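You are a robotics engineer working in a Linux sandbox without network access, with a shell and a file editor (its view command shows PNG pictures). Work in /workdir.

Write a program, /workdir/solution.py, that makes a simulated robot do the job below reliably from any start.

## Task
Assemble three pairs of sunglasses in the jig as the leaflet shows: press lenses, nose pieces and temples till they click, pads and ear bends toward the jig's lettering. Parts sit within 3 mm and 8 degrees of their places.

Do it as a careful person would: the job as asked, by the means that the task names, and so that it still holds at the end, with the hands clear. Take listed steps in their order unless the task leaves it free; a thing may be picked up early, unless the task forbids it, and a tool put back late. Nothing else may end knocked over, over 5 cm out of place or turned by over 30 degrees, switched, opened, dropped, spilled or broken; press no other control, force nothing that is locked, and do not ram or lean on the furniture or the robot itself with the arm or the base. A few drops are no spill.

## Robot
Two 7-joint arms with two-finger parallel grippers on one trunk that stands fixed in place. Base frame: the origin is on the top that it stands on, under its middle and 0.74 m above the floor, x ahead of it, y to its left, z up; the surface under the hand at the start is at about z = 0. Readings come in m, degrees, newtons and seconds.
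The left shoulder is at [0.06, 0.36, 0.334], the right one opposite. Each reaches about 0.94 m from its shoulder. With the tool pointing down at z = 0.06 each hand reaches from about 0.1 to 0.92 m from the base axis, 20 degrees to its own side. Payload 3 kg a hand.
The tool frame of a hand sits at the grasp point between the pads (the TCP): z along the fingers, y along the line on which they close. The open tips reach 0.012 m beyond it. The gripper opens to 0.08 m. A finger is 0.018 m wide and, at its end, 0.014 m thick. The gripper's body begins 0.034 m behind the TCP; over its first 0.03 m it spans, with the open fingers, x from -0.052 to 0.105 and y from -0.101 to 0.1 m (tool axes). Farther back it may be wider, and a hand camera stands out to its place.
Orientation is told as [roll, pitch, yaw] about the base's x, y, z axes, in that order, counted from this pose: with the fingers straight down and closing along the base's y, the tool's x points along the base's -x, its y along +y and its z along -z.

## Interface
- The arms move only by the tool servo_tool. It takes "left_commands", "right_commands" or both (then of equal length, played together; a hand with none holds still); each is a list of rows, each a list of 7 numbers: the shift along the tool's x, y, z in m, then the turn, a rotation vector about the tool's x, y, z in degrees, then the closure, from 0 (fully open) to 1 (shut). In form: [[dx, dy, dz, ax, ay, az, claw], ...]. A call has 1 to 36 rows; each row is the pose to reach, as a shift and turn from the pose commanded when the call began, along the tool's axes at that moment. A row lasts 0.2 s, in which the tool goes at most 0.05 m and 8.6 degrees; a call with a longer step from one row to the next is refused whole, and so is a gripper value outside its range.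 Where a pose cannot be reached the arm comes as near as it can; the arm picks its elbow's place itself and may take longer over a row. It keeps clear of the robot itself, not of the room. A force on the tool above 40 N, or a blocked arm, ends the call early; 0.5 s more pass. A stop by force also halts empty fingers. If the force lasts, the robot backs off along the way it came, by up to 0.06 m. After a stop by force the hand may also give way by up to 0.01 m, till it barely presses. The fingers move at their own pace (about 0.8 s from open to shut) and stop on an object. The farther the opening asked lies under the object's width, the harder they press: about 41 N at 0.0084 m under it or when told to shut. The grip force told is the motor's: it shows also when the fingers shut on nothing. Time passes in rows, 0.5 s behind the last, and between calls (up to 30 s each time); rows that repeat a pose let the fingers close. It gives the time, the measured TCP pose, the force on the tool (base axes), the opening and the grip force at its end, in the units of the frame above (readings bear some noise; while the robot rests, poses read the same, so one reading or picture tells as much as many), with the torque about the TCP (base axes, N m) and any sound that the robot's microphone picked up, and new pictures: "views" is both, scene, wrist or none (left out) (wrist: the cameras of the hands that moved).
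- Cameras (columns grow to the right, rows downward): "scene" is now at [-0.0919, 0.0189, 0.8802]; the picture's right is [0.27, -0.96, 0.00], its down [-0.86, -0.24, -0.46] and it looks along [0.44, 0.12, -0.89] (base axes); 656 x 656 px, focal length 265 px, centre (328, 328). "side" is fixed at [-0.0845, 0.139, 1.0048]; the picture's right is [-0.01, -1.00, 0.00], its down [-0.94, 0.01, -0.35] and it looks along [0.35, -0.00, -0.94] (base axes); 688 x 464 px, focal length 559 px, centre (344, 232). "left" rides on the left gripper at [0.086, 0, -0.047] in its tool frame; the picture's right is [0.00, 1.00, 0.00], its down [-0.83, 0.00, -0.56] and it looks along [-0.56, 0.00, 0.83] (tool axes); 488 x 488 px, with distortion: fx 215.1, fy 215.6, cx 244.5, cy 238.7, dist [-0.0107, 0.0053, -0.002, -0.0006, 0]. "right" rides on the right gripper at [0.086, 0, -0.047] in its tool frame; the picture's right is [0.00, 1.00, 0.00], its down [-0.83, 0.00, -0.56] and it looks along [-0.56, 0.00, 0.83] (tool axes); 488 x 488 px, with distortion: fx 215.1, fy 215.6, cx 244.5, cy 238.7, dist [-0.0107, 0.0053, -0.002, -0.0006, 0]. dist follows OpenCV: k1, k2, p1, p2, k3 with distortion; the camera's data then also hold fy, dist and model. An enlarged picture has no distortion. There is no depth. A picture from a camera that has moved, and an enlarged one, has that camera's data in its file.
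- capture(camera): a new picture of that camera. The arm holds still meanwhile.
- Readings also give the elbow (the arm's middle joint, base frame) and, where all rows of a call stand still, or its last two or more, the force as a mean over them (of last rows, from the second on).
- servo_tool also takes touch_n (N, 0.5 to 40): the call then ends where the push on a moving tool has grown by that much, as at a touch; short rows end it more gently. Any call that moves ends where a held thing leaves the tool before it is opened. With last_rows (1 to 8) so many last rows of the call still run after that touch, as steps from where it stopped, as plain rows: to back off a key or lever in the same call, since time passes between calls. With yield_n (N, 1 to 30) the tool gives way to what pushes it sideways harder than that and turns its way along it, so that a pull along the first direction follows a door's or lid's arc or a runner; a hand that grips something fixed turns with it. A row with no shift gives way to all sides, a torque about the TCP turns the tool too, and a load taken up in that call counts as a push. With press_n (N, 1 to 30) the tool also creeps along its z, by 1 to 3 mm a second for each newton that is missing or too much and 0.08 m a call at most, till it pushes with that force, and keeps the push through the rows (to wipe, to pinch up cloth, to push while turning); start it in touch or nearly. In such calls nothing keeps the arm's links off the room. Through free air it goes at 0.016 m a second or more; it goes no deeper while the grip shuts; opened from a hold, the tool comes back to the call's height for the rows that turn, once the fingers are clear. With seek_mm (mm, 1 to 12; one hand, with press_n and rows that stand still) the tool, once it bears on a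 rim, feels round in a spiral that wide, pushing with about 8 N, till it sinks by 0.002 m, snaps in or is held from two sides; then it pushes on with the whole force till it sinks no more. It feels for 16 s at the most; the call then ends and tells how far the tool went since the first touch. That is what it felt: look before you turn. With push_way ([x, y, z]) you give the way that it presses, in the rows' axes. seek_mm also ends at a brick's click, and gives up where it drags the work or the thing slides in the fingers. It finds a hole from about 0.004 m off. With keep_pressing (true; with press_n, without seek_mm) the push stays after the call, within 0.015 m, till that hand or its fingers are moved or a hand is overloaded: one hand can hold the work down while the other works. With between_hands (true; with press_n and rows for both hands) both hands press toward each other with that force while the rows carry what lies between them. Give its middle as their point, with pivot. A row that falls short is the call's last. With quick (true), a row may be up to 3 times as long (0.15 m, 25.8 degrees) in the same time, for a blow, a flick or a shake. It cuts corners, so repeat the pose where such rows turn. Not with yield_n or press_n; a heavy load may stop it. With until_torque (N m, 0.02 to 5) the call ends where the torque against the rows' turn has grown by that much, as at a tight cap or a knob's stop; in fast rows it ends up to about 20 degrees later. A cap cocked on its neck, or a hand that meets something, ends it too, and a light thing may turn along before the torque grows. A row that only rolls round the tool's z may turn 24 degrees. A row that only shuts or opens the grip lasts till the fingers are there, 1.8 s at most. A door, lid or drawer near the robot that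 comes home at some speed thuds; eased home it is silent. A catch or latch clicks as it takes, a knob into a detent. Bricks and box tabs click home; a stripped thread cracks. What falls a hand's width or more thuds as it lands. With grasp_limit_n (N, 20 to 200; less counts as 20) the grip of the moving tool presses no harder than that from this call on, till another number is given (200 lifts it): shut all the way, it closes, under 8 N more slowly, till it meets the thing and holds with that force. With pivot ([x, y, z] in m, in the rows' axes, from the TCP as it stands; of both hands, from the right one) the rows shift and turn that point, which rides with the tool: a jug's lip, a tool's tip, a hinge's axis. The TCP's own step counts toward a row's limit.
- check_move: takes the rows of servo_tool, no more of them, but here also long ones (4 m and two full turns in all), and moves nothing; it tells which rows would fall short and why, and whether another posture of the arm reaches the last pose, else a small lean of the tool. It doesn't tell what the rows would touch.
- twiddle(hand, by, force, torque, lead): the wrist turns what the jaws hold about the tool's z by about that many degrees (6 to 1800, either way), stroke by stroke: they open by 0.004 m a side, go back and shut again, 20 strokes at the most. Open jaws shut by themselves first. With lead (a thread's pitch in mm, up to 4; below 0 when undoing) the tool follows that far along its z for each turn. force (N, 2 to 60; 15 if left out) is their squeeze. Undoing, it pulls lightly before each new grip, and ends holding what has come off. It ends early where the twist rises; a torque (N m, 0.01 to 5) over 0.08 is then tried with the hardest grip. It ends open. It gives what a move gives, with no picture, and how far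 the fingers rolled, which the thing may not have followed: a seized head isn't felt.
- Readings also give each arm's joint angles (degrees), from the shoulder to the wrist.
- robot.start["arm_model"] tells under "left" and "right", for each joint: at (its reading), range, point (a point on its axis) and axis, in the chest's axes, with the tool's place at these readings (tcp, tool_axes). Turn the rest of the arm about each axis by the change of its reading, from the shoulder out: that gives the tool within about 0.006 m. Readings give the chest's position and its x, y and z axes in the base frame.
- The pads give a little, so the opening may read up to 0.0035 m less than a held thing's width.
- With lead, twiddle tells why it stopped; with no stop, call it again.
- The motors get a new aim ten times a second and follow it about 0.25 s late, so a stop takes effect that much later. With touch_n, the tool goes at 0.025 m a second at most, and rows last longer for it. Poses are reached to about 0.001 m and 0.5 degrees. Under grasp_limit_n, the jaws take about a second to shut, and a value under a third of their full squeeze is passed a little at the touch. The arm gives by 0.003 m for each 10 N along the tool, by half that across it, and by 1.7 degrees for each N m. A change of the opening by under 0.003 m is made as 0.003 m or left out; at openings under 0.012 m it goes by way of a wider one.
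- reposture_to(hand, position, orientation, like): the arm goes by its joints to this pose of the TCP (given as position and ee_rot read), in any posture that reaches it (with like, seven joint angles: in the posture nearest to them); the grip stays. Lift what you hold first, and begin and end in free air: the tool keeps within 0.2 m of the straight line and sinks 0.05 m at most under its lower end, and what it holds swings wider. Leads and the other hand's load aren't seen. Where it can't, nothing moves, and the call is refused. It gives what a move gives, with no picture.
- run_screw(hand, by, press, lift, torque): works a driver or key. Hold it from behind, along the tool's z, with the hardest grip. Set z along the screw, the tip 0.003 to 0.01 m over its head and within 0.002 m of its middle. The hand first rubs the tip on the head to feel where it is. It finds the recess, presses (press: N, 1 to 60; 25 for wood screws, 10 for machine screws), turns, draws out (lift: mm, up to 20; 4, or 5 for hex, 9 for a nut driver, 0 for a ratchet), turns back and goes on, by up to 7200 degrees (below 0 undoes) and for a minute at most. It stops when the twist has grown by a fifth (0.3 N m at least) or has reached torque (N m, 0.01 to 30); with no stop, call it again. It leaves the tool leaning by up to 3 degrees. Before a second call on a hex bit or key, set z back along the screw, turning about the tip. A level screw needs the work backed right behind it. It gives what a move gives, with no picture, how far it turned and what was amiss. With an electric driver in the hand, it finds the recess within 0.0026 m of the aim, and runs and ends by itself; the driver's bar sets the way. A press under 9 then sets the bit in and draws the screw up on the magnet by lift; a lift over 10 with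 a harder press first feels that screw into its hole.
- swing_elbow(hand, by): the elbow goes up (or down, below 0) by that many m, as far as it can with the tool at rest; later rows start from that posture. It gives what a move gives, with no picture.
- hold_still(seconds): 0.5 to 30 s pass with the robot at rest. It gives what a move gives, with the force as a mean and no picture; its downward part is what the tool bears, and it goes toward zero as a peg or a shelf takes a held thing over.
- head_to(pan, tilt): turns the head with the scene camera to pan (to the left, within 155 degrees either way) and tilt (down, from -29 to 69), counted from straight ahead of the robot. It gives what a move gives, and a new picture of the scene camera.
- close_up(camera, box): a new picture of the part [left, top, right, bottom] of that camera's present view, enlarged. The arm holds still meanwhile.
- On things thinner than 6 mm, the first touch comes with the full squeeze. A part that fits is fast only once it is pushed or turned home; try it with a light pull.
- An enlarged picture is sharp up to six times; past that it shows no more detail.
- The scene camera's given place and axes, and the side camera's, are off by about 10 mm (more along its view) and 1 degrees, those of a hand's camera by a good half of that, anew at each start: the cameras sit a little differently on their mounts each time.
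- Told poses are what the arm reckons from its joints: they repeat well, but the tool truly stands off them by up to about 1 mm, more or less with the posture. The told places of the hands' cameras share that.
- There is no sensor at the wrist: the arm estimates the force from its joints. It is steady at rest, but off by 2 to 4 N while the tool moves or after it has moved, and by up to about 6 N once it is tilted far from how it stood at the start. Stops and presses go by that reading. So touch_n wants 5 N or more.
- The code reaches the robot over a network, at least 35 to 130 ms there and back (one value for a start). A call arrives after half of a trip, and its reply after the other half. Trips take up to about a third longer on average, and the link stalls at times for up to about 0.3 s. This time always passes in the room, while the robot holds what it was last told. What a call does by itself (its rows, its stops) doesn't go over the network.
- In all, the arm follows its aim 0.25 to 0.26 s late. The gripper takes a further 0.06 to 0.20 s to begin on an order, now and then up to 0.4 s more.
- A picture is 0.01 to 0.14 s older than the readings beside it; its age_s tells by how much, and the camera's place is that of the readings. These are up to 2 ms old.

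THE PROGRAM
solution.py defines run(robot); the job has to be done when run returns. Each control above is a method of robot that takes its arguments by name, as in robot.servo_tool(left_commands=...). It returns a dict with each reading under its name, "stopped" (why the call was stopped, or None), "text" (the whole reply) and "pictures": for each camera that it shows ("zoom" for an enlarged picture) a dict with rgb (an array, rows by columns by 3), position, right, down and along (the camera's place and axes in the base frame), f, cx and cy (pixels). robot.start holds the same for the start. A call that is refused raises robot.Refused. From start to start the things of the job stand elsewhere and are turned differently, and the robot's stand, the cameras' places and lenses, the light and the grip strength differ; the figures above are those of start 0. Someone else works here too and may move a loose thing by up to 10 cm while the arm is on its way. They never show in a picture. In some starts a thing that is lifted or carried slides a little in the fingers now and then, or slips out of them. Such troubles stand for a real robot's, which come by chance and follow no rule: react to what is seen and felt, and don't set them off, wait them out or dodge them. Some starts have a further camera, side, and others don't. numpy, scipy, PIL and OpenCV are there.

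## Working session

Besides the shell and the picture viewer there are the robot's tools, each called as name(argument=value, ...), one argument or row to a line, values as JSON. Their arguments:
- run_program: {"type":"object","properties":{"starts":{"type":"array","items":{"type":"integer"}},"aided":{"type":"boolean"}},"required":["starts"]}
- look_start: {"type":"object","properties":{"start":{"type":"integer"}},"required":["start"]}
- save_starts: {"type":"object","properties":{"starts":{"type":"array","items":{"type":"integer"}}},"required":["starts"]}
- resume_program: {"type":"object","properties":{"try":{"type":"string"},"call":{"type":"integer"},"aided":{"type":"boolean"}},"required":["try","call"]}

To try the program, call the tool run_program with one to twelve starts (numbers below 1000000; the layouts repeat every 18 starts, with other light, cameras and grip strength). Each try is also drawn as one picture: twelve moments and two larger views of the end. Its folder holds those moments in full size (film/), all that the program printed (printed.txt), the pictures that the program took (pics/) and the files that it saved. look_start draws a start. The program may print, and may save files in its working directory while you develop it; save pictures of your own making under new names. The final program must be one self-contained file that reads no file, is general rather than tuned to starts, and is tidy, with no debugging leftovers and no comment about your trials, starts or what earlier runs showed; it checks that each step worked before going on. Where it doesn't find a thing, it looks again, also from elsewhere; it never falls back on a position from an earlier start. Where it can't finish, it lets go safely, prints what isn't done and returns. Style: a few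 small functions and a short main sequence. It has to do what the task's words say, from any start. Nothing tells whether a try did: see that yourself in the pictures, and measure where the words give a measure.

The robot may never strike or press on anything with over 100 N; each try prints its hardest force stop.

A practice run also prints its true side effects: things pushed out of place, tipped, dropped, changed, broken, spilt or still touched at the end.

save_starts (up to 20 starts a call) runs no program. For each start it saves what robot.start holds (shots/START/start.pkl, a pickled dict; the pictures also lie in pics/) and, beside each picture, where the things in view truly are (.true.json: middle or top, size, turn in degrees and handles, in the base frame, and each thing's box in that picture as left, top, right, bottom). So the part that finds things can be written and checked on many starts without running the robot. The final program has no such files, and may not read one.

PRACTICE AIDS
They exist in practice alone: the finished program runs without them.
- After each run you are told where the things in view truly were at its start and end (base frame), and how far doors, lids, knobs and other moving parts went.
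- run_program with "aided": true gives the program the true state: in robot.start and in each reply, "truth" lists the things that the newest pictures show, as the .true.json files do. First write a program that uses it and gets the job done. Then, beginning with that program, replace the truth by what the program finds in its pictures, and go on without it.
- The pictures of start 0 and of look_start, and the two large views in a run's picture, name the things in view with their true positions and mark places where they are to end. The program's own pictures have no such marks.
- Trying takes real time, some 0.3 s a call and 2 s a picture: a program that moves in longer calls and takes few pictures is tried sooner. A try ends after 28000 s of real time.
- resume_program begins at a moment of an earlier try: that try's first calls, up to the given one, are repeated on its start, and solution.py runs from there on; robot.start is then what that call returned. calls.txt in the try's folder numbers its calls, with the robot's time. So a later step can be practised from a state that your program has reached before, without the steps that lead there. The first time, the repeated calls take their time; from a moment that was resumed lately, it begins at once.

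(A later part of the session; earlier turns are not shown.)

```bash
cd /workdir && wc -l src/*.py && cat src/80_job.py
```

```text
   86 src/10_geometry.py
  167 src/20_shapes.py
  243 src/30_vision.py
  183 src/40_parts.py
  222 src/50_arm.py
  165 src/60_plan.py
  208 src/70_cell.py
  526 src/80_job.py
 1800 total
# ---------------------------------------------------------------- taking and placing

Pick = namedtuple('Pick', 'twin grip stop')
Way = namedtuple('Way', 'grip goal stop')
ABOVE, BACK, ALOFT = shift(z=5), shift(z=-60), shift(420, 0, 480)


def approach_with(room, pose, kind, grip, joints_before):
    return room.approach(pose, hand_boxes(grip.width, grip.opening), joints_before, kind.box, pose @ inv(grip.pose))


def spares_palm(kind, grip):
    return clearance(ALOFT @ [grip.pose], hand_boxes(0, 0)[:5], apply(ALOFT, kind.cloud))[0] > 0


def can_pass(grip, second):
    """Tells whether a second hand can come to a gripped part, and the first one leave it, without their touching."""
    pose, steps = inv(grip.pose) @ second.pose, np.linspace(np.eye(4), BACK, 5)
    return all(clearance(ALOFT @ poses, hand_boxes(second.width, second.opening),
                         apply(ALOFT, hand_cloud(round(grip.width), round(grip.opening), step)), 7).min() > 6
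               for poses, step in ((pose[None], 15), (pose @ steps, 5), (inv(steps) @ pose, 5)))


class Move:
    """Plans how to bring a part to one of some poses, with one of some leans. A rough move may let it turn."""

    def __init__(self, cell, part, goals, leans, costs=0, rough=False):
        self.cell, self.part, self.kind, self.goals, self.leans, self.rough = cell, part, part.kind, goals, leans, rough
        self.costs = costs + norm(twist(leans), axis=1)[:, None] / 8
        self.room, self.seconds = cache(lambda arm: cell.room(arm, part)), cache(self.second_grips)

    def ends(self, arm, grip):
        """The goals tipped by each lean of the hand, as low as before, and rough costs of them."""
        tipped = self.goals @ (grip.pose @ self.leans @ inv(grip.pose))[:, None]
        tipped[..., 2, 3] += lowest(self.goals, self.kind.hull) - lowest(tipped, self.kind.hull)
        costs = self.costs + reach_estimate(arm, tipped @ grip.pose) + (np.inf if grip.rough > self.rough else 0)
        return costs.ravel(), tipped.reshape(-1, 4, 4)

    def way(self, arm, grip, joints_before):
        """The cheapest (cost, Way) on which an arm sets the part down."""
        def price(goal):
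            offer = approach_with(self.room(arm), ABOVE @ goal @ grip.pose, self.kind, grip, joints_before)
            return offer and (offer[0], Way(grip, goal, offer[1]))

        costs, goals = self.ends(arm, grip)
        return cheapest([(costs[k], [goals[k]]) for k in np.argsort(costs)[:40]], price, 2)

    def may_pass(self):
        return self.part.pose[2, 2] < .5 and self.kind is not NOSE and not self.rough

    def second_grips(self, arm):
        """The (cost, Way) pairs that an arm has if the part is passed to it, the cheapest first."""
        offers = [self.way(arm, grip, arm.parked) for grip in self.kind.grips if spares_palm(self.kind, grip)]
        return sorted([(6 + cost + way.grip.cost, way) for cost, way in filter(None, offers)], key=first)

    def onward(self, arm, grip, joints_before):
        """The cheapest (cost, Way) from a grip. A part that is not upright may go by the other hand."""
        offer = self.way(arm, grip, joints_before)
        if not offer and self.may_pass():
            offer = next((offer for offer in self.seconds(self.cell.other(arm)) if can_pass(grip, offer[1].grip)), None)
        return offer

    def pick(self):
        """The best way to take the part for this move, or None."""
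        def hope(arm, grip):
            passes = self.seconds(self.cell.other(arm))[:1] if self.may_pass() else []
            return min([self.ends(arm, grip)[0].min(), *map(first, passes)])

        def price(arm, twin, grip):
            start = approach_with(self.room(arm), part.pose @ twin @ grip.pose, kind, grip, arm.joints)
            end = start and spares_palm(kind, grip) and self.onward(arm, grip, start[1].joints)
            return end and (start[0] + end[0] - hope(arm, grip), Pick(twin, grip, start[1]))

        part, kind = self.part, self.kind
        rough = part.rough_grips() if self.rough or self.may_pass() else []
        choices = product(self.cell.arms, [*product(kind.twins, kind.grips), *product([np.eye(4)], rough)])
        options = [(grip.cost + self.cell.switch_cost(arm) + reach_estimate(arm, part.pose @ twin @ grip.pose), (arm, twin, grip))
                   for arm, (twin, grip) in choices]
        best = cheapest([(cost + hope(arm, grip), (arm, twin, grip)) for cost, (arm, twin, grip) in options if cost < np.inf],
                        price, 6)


def spot(cell, arm, part, spread, blockers):
    """The pose of a part as it is seen from just before it."""
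    kind = part.kind
    picture = arm.snap(part.middle(), kind.shape.radius + 15, [*cell.blockers(part), *blockers])
    pose = fit(kind.shape, part.pose, [picture], spread, max(kind.grain, .35))
    seen = merit(kind, pose, [picture]) > kind.sure / 2 and norm(apply(pose, kind.shape.middle) - part.middle()) < 3.5 * spread[0]
    return pose if seen else None


def close_on(arm, part, grip, goal):
    """Shuts the fingers on a part, near the tool pose of a grip. Tells whether they hold it."""
    arm.jaws(0, grasp_limit_n=part.kind.force)
    if -max(2.5, grip.width / (3 if grip.rough else 4.5)) < arm.width - grip.width < 2.5:
        x, _, z = place(inv(goal) @ arm.pose)
        arm.held, arm.grip = part, grip._replace(pose=grip.pose @ shift(x, 0, z), width=arm.width)
    return bool(arm.held)


def take(cell, part, pick):
    """Grips a part and lifts it. A lens lies lower if it is upside down."""
    arm, grip = pick.stop.arm, pick.grip
    cell.go(pick.stop)
    arm.jaws(grip.opening)
    if (pose := spot(cell, arm, part, (1, 1, .5, .5, .5, 1.5, 0), [])) is None:
        raise Gone(part, 'is no longer where it was')
    goal, deeper = pose @ pick.twin @ grip.pose, 1.2 * part.may_be_flipped()
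    if arm.lower(shift(z=-deeper) @ goal) > part.kind.slack + deeper or not close_on(arm, part, grip, goal):
        arm.failures.append(goal)
        arm.release(grip.opening)
    arm.rise(pick.stop.hover[2, 3])
    if not arm.held:
        raise Mishap(f'the fingers missed a {part.kind.name}')


def let_go(arm, stop):
    """Opens the fingers and rises. A part that clings to a pad is taken down again and peeled off."""
    low, cloud = arm.pose, arm.held.cloud() if arm.held else None
    for _ in range(4):
        arm.release(arm.grip.opening)
        arm.rise(stop.hover[2, 3])
        if cloud is None or clearance(arm.pose[None], hand_boxes(0, 0), cloud)[0] < 1:
            return
        arm.jaws(0)
        if arm.width < 1.5:
            return
        arm.lower(low)
        arm.release(arm.width + 6)
        arm.play(low @ shift(z=2) @ turns('z', (8, 15, 8, 0, -8, -15, -8, 0)))


def seeming_shift(shape, pose, picture):
    """How far off a thing seems in a picture, as a motion in the base frame. It is nothing where it is unclear."""
    grain = .55 if shape is JIG else .3
    seen = fit(shape, pose, [picture], (1.2, 1.2, .5, .15, .15, .3, 0), grain)
    return seen @ inv(pose) if support(shape, seen, picture, grain) > .3 else np.eye(4)


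def measure_hold(arm, others=()):
    """Finds how the held part lies in the fingers."""
    part, kind = arm.held, arm.held.kind
    pictures = [arm.snap(part.middle(), kind.shape.radius + 8), *others]
    poses = [fit(kind.shape, part.pose, pictures, spread, kind.grain / 1.5, arm.grip.pose)
             for spread in ((1, .5, .5, .4, 1.5, 1, 0), (3, .5, 3, 1.5, 8, 2, 0))]
    marks = [merit(kind, pose, pictures) for pose in poses]
    part.pose = poses[int(marks[1] > 1.15 * marks[0])]
    arm.grip = arm.grip._replace(pose=inv(part.pose) @ arm.pose)


def line_up(cell, goal):
    """Measures the held part, and the jig or a lens's front, from above a goal. Returns the goal as found.

    A temple is also seen from the side."""
    arm, part, others = cell.arm, cell.arm.held, []
    fronts = [(front.kind.shape, front.pose) for front in cell.parts if front.seat and front.kind in FRONT.values()
              and part.kind in LENS.values() and norm(place(front.pose - goal)) < 40]
    picture = arm.snap(place(goal), 115, [*cell.blockers(), (part.kind.shape, part.pose)])
    error = seeming_shift(*[*fronts, (JIG, cell.jig)][0], picture)
    if part.stands():
        others.append(cell.glance(place(part.pose), 115, arm.pose[:3, 1]))
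< truncated lines 226-255 >
...  rooms = [cell.room(arm, cell.arm.held) for arm in arms]
    across = Rotation.align_vectors([(0, -arms[0].base[1], 0)], [grips[0, :3, 2] - grips[1, :3, 2]])[0].as_matrix()
    grips = frame(axes=across) @ shift(*-place(grips).mean(0)) @ grips

    def price(poses):
        offers = [room.posture(pose, pose @ BACK, room.arm.joints) for room, pose in zip(rooms, poses)]
        return all(offers) and (sum(map(first, offers)), [stop for _, stop in offers])

    options = [ALOFT @ roll @ grips for roll in turns('y', range(0, 360, 20))]
    if offer := cheapest([(2 * poses[:, 2, 2].sum(), [poses]) for poses in options], price, 18):
        return offer[1]
    raise Mishap('the hands cannot meet')


def hand_over(cell, second):
    """Passes the held part to the other hand."""
    part, (giving, taking) = cell.arm.held, meeting(cell, second)
    giver, taker = giving.arm, taking.arm
    cell.go(giving)
    giver.glide(giving.pose)
    measure_hold(giver)
    try:
        taker.jaws(second.opening)
        travel(taking, cell.room(taker))
        pose = spot(cell, taker, part, (2, 2, 2, 1, 1, 1, 0), [giver.outline()])
        if pose is None or np.abs(twist(inv(taking.pose) @ pose @ second.pose)).max() > 10:
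            raise Mishap(f'a {part.kind.name} has turned in the fingers')
        if taker.glide(pose @ second.pose, 3, touch_n=8)['stopped'] or not close_on(taker, part, second, pose @ second.pose):
            raise Mishap(f'a {part.kind.name} could not be passed on')
        cell.arm, giver.held = taker, None
    finally:
        idle = cell.other(cell.arm)
        idle.release(giver.grip.opening if idle is giver else second.opening)
        idle.glide(idle.aim @ BACK, 4)
        cell.park(idle)


def set_on(cell, way, gap):
    """Lowers the held part until it touches within a gap above its goal. Returns the stop that served."""
    arm, kind, (_, goal, stop) = cell.arm, cell.arm.held.kind, way
    cell.go(stop)
    for _ in range(3):
        pose = line_up(cell, goal) @ arm.grip.pose
        if np.abs(twist(inv(stop.pose) @ ABOVE @ pose)).max() > 8:
            if not (offer := approach_with(cell.room(arm), ABOVE @ pose, kind, arm.grip, arm.joints)):
                break
            cell.go(stop := offer[1])
            continue
        try:
            if arm.lower(shift(z=-2) @ pose) < gap + 2:
                return stop
        except Gone as gone:
            if gone.part.pose[2, 3] - goal[2, 3] < gap and not gone.part.stands():
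                return stop
            raise
        arm.rise(stop.hover[2, 3])
    arm.failures.append(stop.pose)
    raise Mishap(f'a {kind.name} does not go down')


def deliver(move, gap):
    """Brings the held part to a goal of a move, in this hand or the other. Returns the stop at which it touches."""
    cell = move.cell
    offer = move.onward(cell.arm, cell.arm.grip, cell.arm.joints)
    if not offer:
        raise Mishap(f'a {move.kind.name} cannot be set down as it is held')
    if offer[1].stop.arm is not cell.arm:
        hand_over(cell, offer[1].grip)
    cell.arm.snapped = False
    return set_on(cell, offer[1], gap)


def ground_plan(cell, part, height):
    """The places of all that reaches above a height round a part, to be searched."""
    points = np.vstack([cell.room(arm, part).points for arm in cell.arms])
    return KDTree(points[(points[:, 2] > height) & (points[:, 2] < 200), :2])


def site_costs(cell, part, middles):
    """How awkward some places would be for a part: far off, hard to reach, hemmed in or no change. Chance varies retries."""
    costs = (1, .5) @ np.sort([reach_estimate(arm, frame(middles) @ DOWN) for arm in cell.arms], 0)
    for height, wanted, weight in ((0, 60, 1.5), (10, 55, 4), (40, 150, 6)):
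        costs += weight * np.maximum(0, 1 - ground_plan(cell, part, height).query(middles[:, :2])[0] / wanted)
    distances = norm(middles - part.middle(), axis=1)
    return costs + distances / 500 + 3 * (distances < 80) + rng.random(len(costs)) * max(0, part.tries - 1)


def move_aside(cell, part):
    """A move to a free place on the table, as upright as can be and leaning no more than lets the part fall into place."""
    kind, low, chosen = part.kind, ground_plan(cell, part, 0), []
    leans = np.array([0, *np.outer((10, 20, 30, 40, 55), (-1, 1)).flat])
    spots = cell.jig @ [shift(x, y) @ yaw for x, y, yaw in product(range(-245, 240, 40), range(-380, 500, 40), yaws(45))]
    for rest in kind.rests:
        lying = rest @ shift(*-kind.shape.middle)
        x, y, z = apply(lying, kind.cloud).T
        steadiness = max(0, np.degrees(np.arctan(min(np.ptp(x), np.ptp(y)) / 2 / (z.mean() - z.min()))) - 5)
        goals = spots @ shift(z=-z.min()) @ lying
        goals = goals[low.query(apply(goals, kind.cloud[::15])[..., :2], distance_upper_bound=30)[0].min(1) > 28]
        costs = site_costs(cell, part, apply(goals, kind.shape.middle)[:, 0]) + angle(rest[:3, 2], UP) / 6
        chosen += [(goals[k], np.where(abs(leans) > steadiness, np.inf, costs[k])) for k in np.argsort(costs)[:48]]
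    goals, costs = map(np.array, zip(*chosen))
    return Move(cell, part, goals, turns('y', leans), costs.T, True)


def set_aside(cell, part):
    """Moves a part to a free place from where it is easy to take."""
    move = move_aside(cell, part)
    if not (pick := move.pick()):
        return nudge(cell, part)
    take(cell, part, pick)
    let_go(cell.arm, deliver(move, 8))


def fingertips(cell, point, tilts):
    """Yields (cost, arm, pose) for the ways to bring shut fingertips down on a point."""
    leaning = np.array([turn('y', tilt) @ DOWN @ shift(5.5 * np.sign(tilt), 0, -12) for tilt in tilts])
    poses = frame(point, level(cell.arm.aim @ DOWN, 0)[:3, :3]) @ np.vstack(np.array(yaws(30))[:, None] @ leaning)
    for arm in cell.arms:
        costs = angle(-poses[:, :3, 2], UP) / 8 + norm(twist(inv(arm.pose) @ poses)[:, 3:], axis=1) / 100
        costs += cell.switch_cost(arm) + reach_estimate(arm, poses)
        yield from ((cost, arm, pose) for cost, pose in zip(costs, poses) if cost < np.inf)


def press_home(cell, part, spot):
    """Presses on a part with the shut fingertips, above a spot. Tells whether it clicked."""
    room = cache(lambda arm: cell.room(arm, part))
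    ways = fingertips(cell, spot + UP * part.kind.cloud[:, 2].max(), range(-30, 31, 15))
    offer = cheapest([(cost, (arm, ABOVE @ pose)) for cost, arm, pose in ways],
                     lambda arm, pose: room(arm).approach(pose, hand_boxes(0, 0), arm.joints))
    if not offer:
        raise Mishap(f'a {part.kind.name} cannot be pressed where it lies')
    stop, arm = offer[1], offer[1].arm
    arm.jaws(0)
    cell.go(stop)
    arm.snapped = False
    if arm.lower(shift(z=-7) @ stop.pose) > 5.7 or not arm.press():
        arm.failures.append(stop.pose)
    arm.rise(stop.hover[2, 3])
    return arm.snapped


def strokes(cell, part):
    """Yields (cost, start, way) for fingertips that shove a part a short way, where nothing holds it back."""
    cloud, others = part.cloud(), [(other.kind.shape, other.pose) for other in cell.parts if other is not part]
    heights, low = relief([(STATION, cell.jig), *cell.blockers(part), *others]), cloud[:, 2].min()
    ways = np.vstack([oval(0, 0, 0, length, length, count=18) for length in (40, 65)])
    for way, cost in zip(ways, site_costs(cell, part, part.middle() + ways)):
        gaps = heights(cloud + np.linspace(0, way, 25)[:, None]).min(1)
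        for height in np.linspace(low + 1, cloud[:, 2].max() - 2.5, 4) if gaps.min() > gaps[0] - 1 else []:
            rear = min(cloud[cloud[:, 2] > height + 1.5], key=way.dot)
            aside = abs(np.cross(unit(way), rear - part.middle())[2])
            yield cost + aside / 10 + (height - low) / 15, np.r_[rear[:2], height] - 17 * unit(way), way + 5 * unit(way)


def nudge(cell, part):
    """Shoves a part that cannot be gripped where it lies."""
    room, hand = cache(cell.room), hand_boxes(0, 0)
    others = room(cell.arm, part).points
    others = others[norm(others - part.middle(), axis=1) < 300]

    def price(arm, pose, way):
        poses = frame(np.linspace(0, way, 8)) @ pose
        if clearance(poses, hand[5:], others, 1).min() > .5 and clearance(poses, hand[:5], others, 1).min() > .5:
            offer = room(arm).approach(pose, hand, arm.joints)
            return offer and room(arm, part).approach(poses[-1], hand, arm.joints) and (offer[0], (offer[1], way))

    offer = cheapest([(cost + more, (arm, pose, way)) for cost, start, way in strokes(cell, part)
                      for more, arm, pose in fingertips(cell, start, range(-45, 46, 15))], price)
    if not offer:
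        raise Mishap(f'a {part.kind.name} cannot be moved from where it lies')
    stop, way = offer[1]
    stop.arm.jaws(0)
    cell.go(stop)
    stop.arm.failures.append(stop.pose)
    if stop.arm.lower(stop.pose) < 2:
        stop.arm.glide(frame(way) @ stop.pose, 3, touch_n=10)
        part.pose = frame(.85 * place(stop.arm.pose - stop.pose)) @ part.pose
    stop.arm.rise(stop.hover[2, 3])


# ---------------------------------------------------------------- the job

def seat_pose(cell, seat):
    return cell.jig @ shift(*seat.place)


def loose(cell, kind=None):
    return [part for part in cell.parts if kind in (part.kind, None) and not part.seat]


def in_the_way(cell, part, goal, margin=5):
    """The loose parts that lie on a part, or within a margin of where it is to go. A front would wall small ones in."""
    here, there = KDTree(part.cloud()[:, :2]), KDTree(apply(goal, part.kind.cloud)[:, :2])

    def hinders(other):
        points = other.cloud()
        gaps, nearest = here.query(points[:, :2])
        covers = (gaps < 1.5).any() and np.median((points[:, 2] - part.cloud()[nearest, 2])[gaps < 1.5]) > 0
        walled = part.kind in FRONT.values() and other.kind not in FRONT.values()
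        return there.query(points[:, :2])[0].min() < margin + 15 * walled or covers and not part.stands()

    return [other for other in loose(cell) if other is not part and not other.stands() and hinders(other)]


def misfit(part, goal):
    """How far any point of a part is from where it would be at a pose."""
    return min(norm(apply(part.pose @ twin, part.kind.cloud) - apply(goal, part.kind.cloud), axis=1).max()
               for twin in part.kind.twins)


def measure(cell, part):
    if not part.stands() and not cell.inspect(part):
        raise Gone(part, 'is no longer where it was')


def make_fast(cell, part, seat):
    """Checks a front in its nest, or presses another part until it clicks. One that will not may be upside down."""
    goal, clicks = seat_pose(cell, seat), part.kind not in FRONT.values()
    if not (clicks and press_home(cell, part, place(goal))):
        measure(cell, part)
        if misfit(part, goal) > 3.5:
            raise Mishap(f'a {part.kind.name} does not lie on its seat')
        if clicks and not press_home(cell, part, place(goal)):
            part.pose = part.pose @ NOSE.flips[part.kind is NOSE]
            raise Mishap(f'a {part.kind.name} did not click')
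    part.pose, part.seat = goal, seat


def insert(cell, part, seat, move, pick):
    """Carries a part to its seat and makes it fast."""
    take(cell, part, pick)
    if part.may_be_flipped():
        check_side(cell)
    stop, arm = deliver(move, part.kind.gap), cell.arm
    if part.stands() and not arm.press():
        arm.rise(stop.hover[2, 3])
        raise Mishap(f'a {part.kind.name} did not click')
    let_go(arm, stop)
    if arm.snapped and part.kind not in FRONT.values():
        part.pose, part.seat = seat_pose(cell, seat), seat
    else:
        make_fast(cell, part, seat)


def work_on(cell, seat):
    """Fills a seat, or does what has to be done before it can be filled."""
    if all(part.is_doubtful() for part in loose(cell, seat.kind)):
        cell.search()
    if not loose(cell, seat.kind):
        raise Mishap(f'a {seat.kind.name} was not found')
    goal = seat_pose(cell, seat)
    part = min(loose(cell, seat.kind),
               key=lambda part: (misfit(part, goal) > 10, part.tries // 2, len(in_the_way(cell, part, goal))))
    part.tries += 1
    hindrances = in_the_way(cell, part, goal)
    if not hindrances:
        measure(cell, part)
        if misfit(part, goal) < 3.5 and part.tries % 2:
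            return make_fast(cell, part, seat)
        move = Move(cell, part, goal[None], turns('x', part.kind.leans))
        if pick := move.pick():
            return insert(cell, part, seat, move, pick)
        hindrances = (in_the_way(cell, part, part.pose, 15), in_the_way(cell, part, goal, 30), [])[part.tries % 3]
    if hindrances:
        part = min(hindrances, key=lambda other: other.tries)
        part.tries += 1
        measure(cell, part)
    set_aside(cell, part)


def free_hand(cell):
    """Lays the held part in a free place, or as a last resort straight down."""
    arm = cell.arm
    for _ in range(3):
        if arm.held:
            try:
                let_go(arm, deliver(move_aside(cell, arm.held), 8))
            except Gone:
                raise
            except Mishap:
                arm.rise(arm.pose[2, 3] + 20)
    if arm.held:
        stop = Stop(arm, arm.pose, arm.pose, arm.joints)
        arm.lower(shift(z=-arm.held.cloud()[:, 2].min()) @ arm.pose)
        let_go(arm, stop)


def recover(cell, mishap):
    """Frees the hand after a mishap, and looks for a part that has gone."""
    try:
        cell.arm.rise(cell.arm.pose[2, 3] + 20)
        free_hand(cell)
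    except Gone as gone:
        mishap = gone
    if isinstance(mishap, Gone):
        cell.parts.remove(mishap.part)
        cell.search(mishap.part.middle())


def open_seats(cell, seats):
    return [seat for seat in seats if seat not in [part.seat for part in cell.parts]]


def do_step(cell, seats):
    """Fills the seats of one of the leaflet's steps, those first that nothing is in the way of."""
    tries = Counter()

    def trouble(seat):
        goal = seat_pose(cell, seat)
        return tries[seat] // 3 + min([len(in_the_way(cell, part, goal)) for part in loose(cell, seat.kind)], default=9)

    while open_seats(cell, seats):
        seat = min(open_seats(cell, seats), key=trouble)
        tries[seat] += 1
        if tries[seat] > 15:
            raise Mishap(f'gave up on a {seat.kind.name}')
        try:
            work_on(cell, seat)
        except Mishap as mishap:
            print(f'Trying again: {mishap}.')
            recover(cell, mishap)


def run(robot):
    cell = Cell(robot)
    try:
        cell.prepare()
        for seats in STEPS:
            do_step(cell, seats)
    except Mishap as mishap:
        print(f'Stopped: {mishap}.')
    undone = [f'{seat.kind.name} of the {seat.colour} pair' for seats in STEPS for seat in open_seats(cell, seats)]
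    print('Not done: ' + ', '.join(undone) if undone else 'All three pairs are assembled.')
    with suppress(Mishap):
        cell.park(cell.arm)
```

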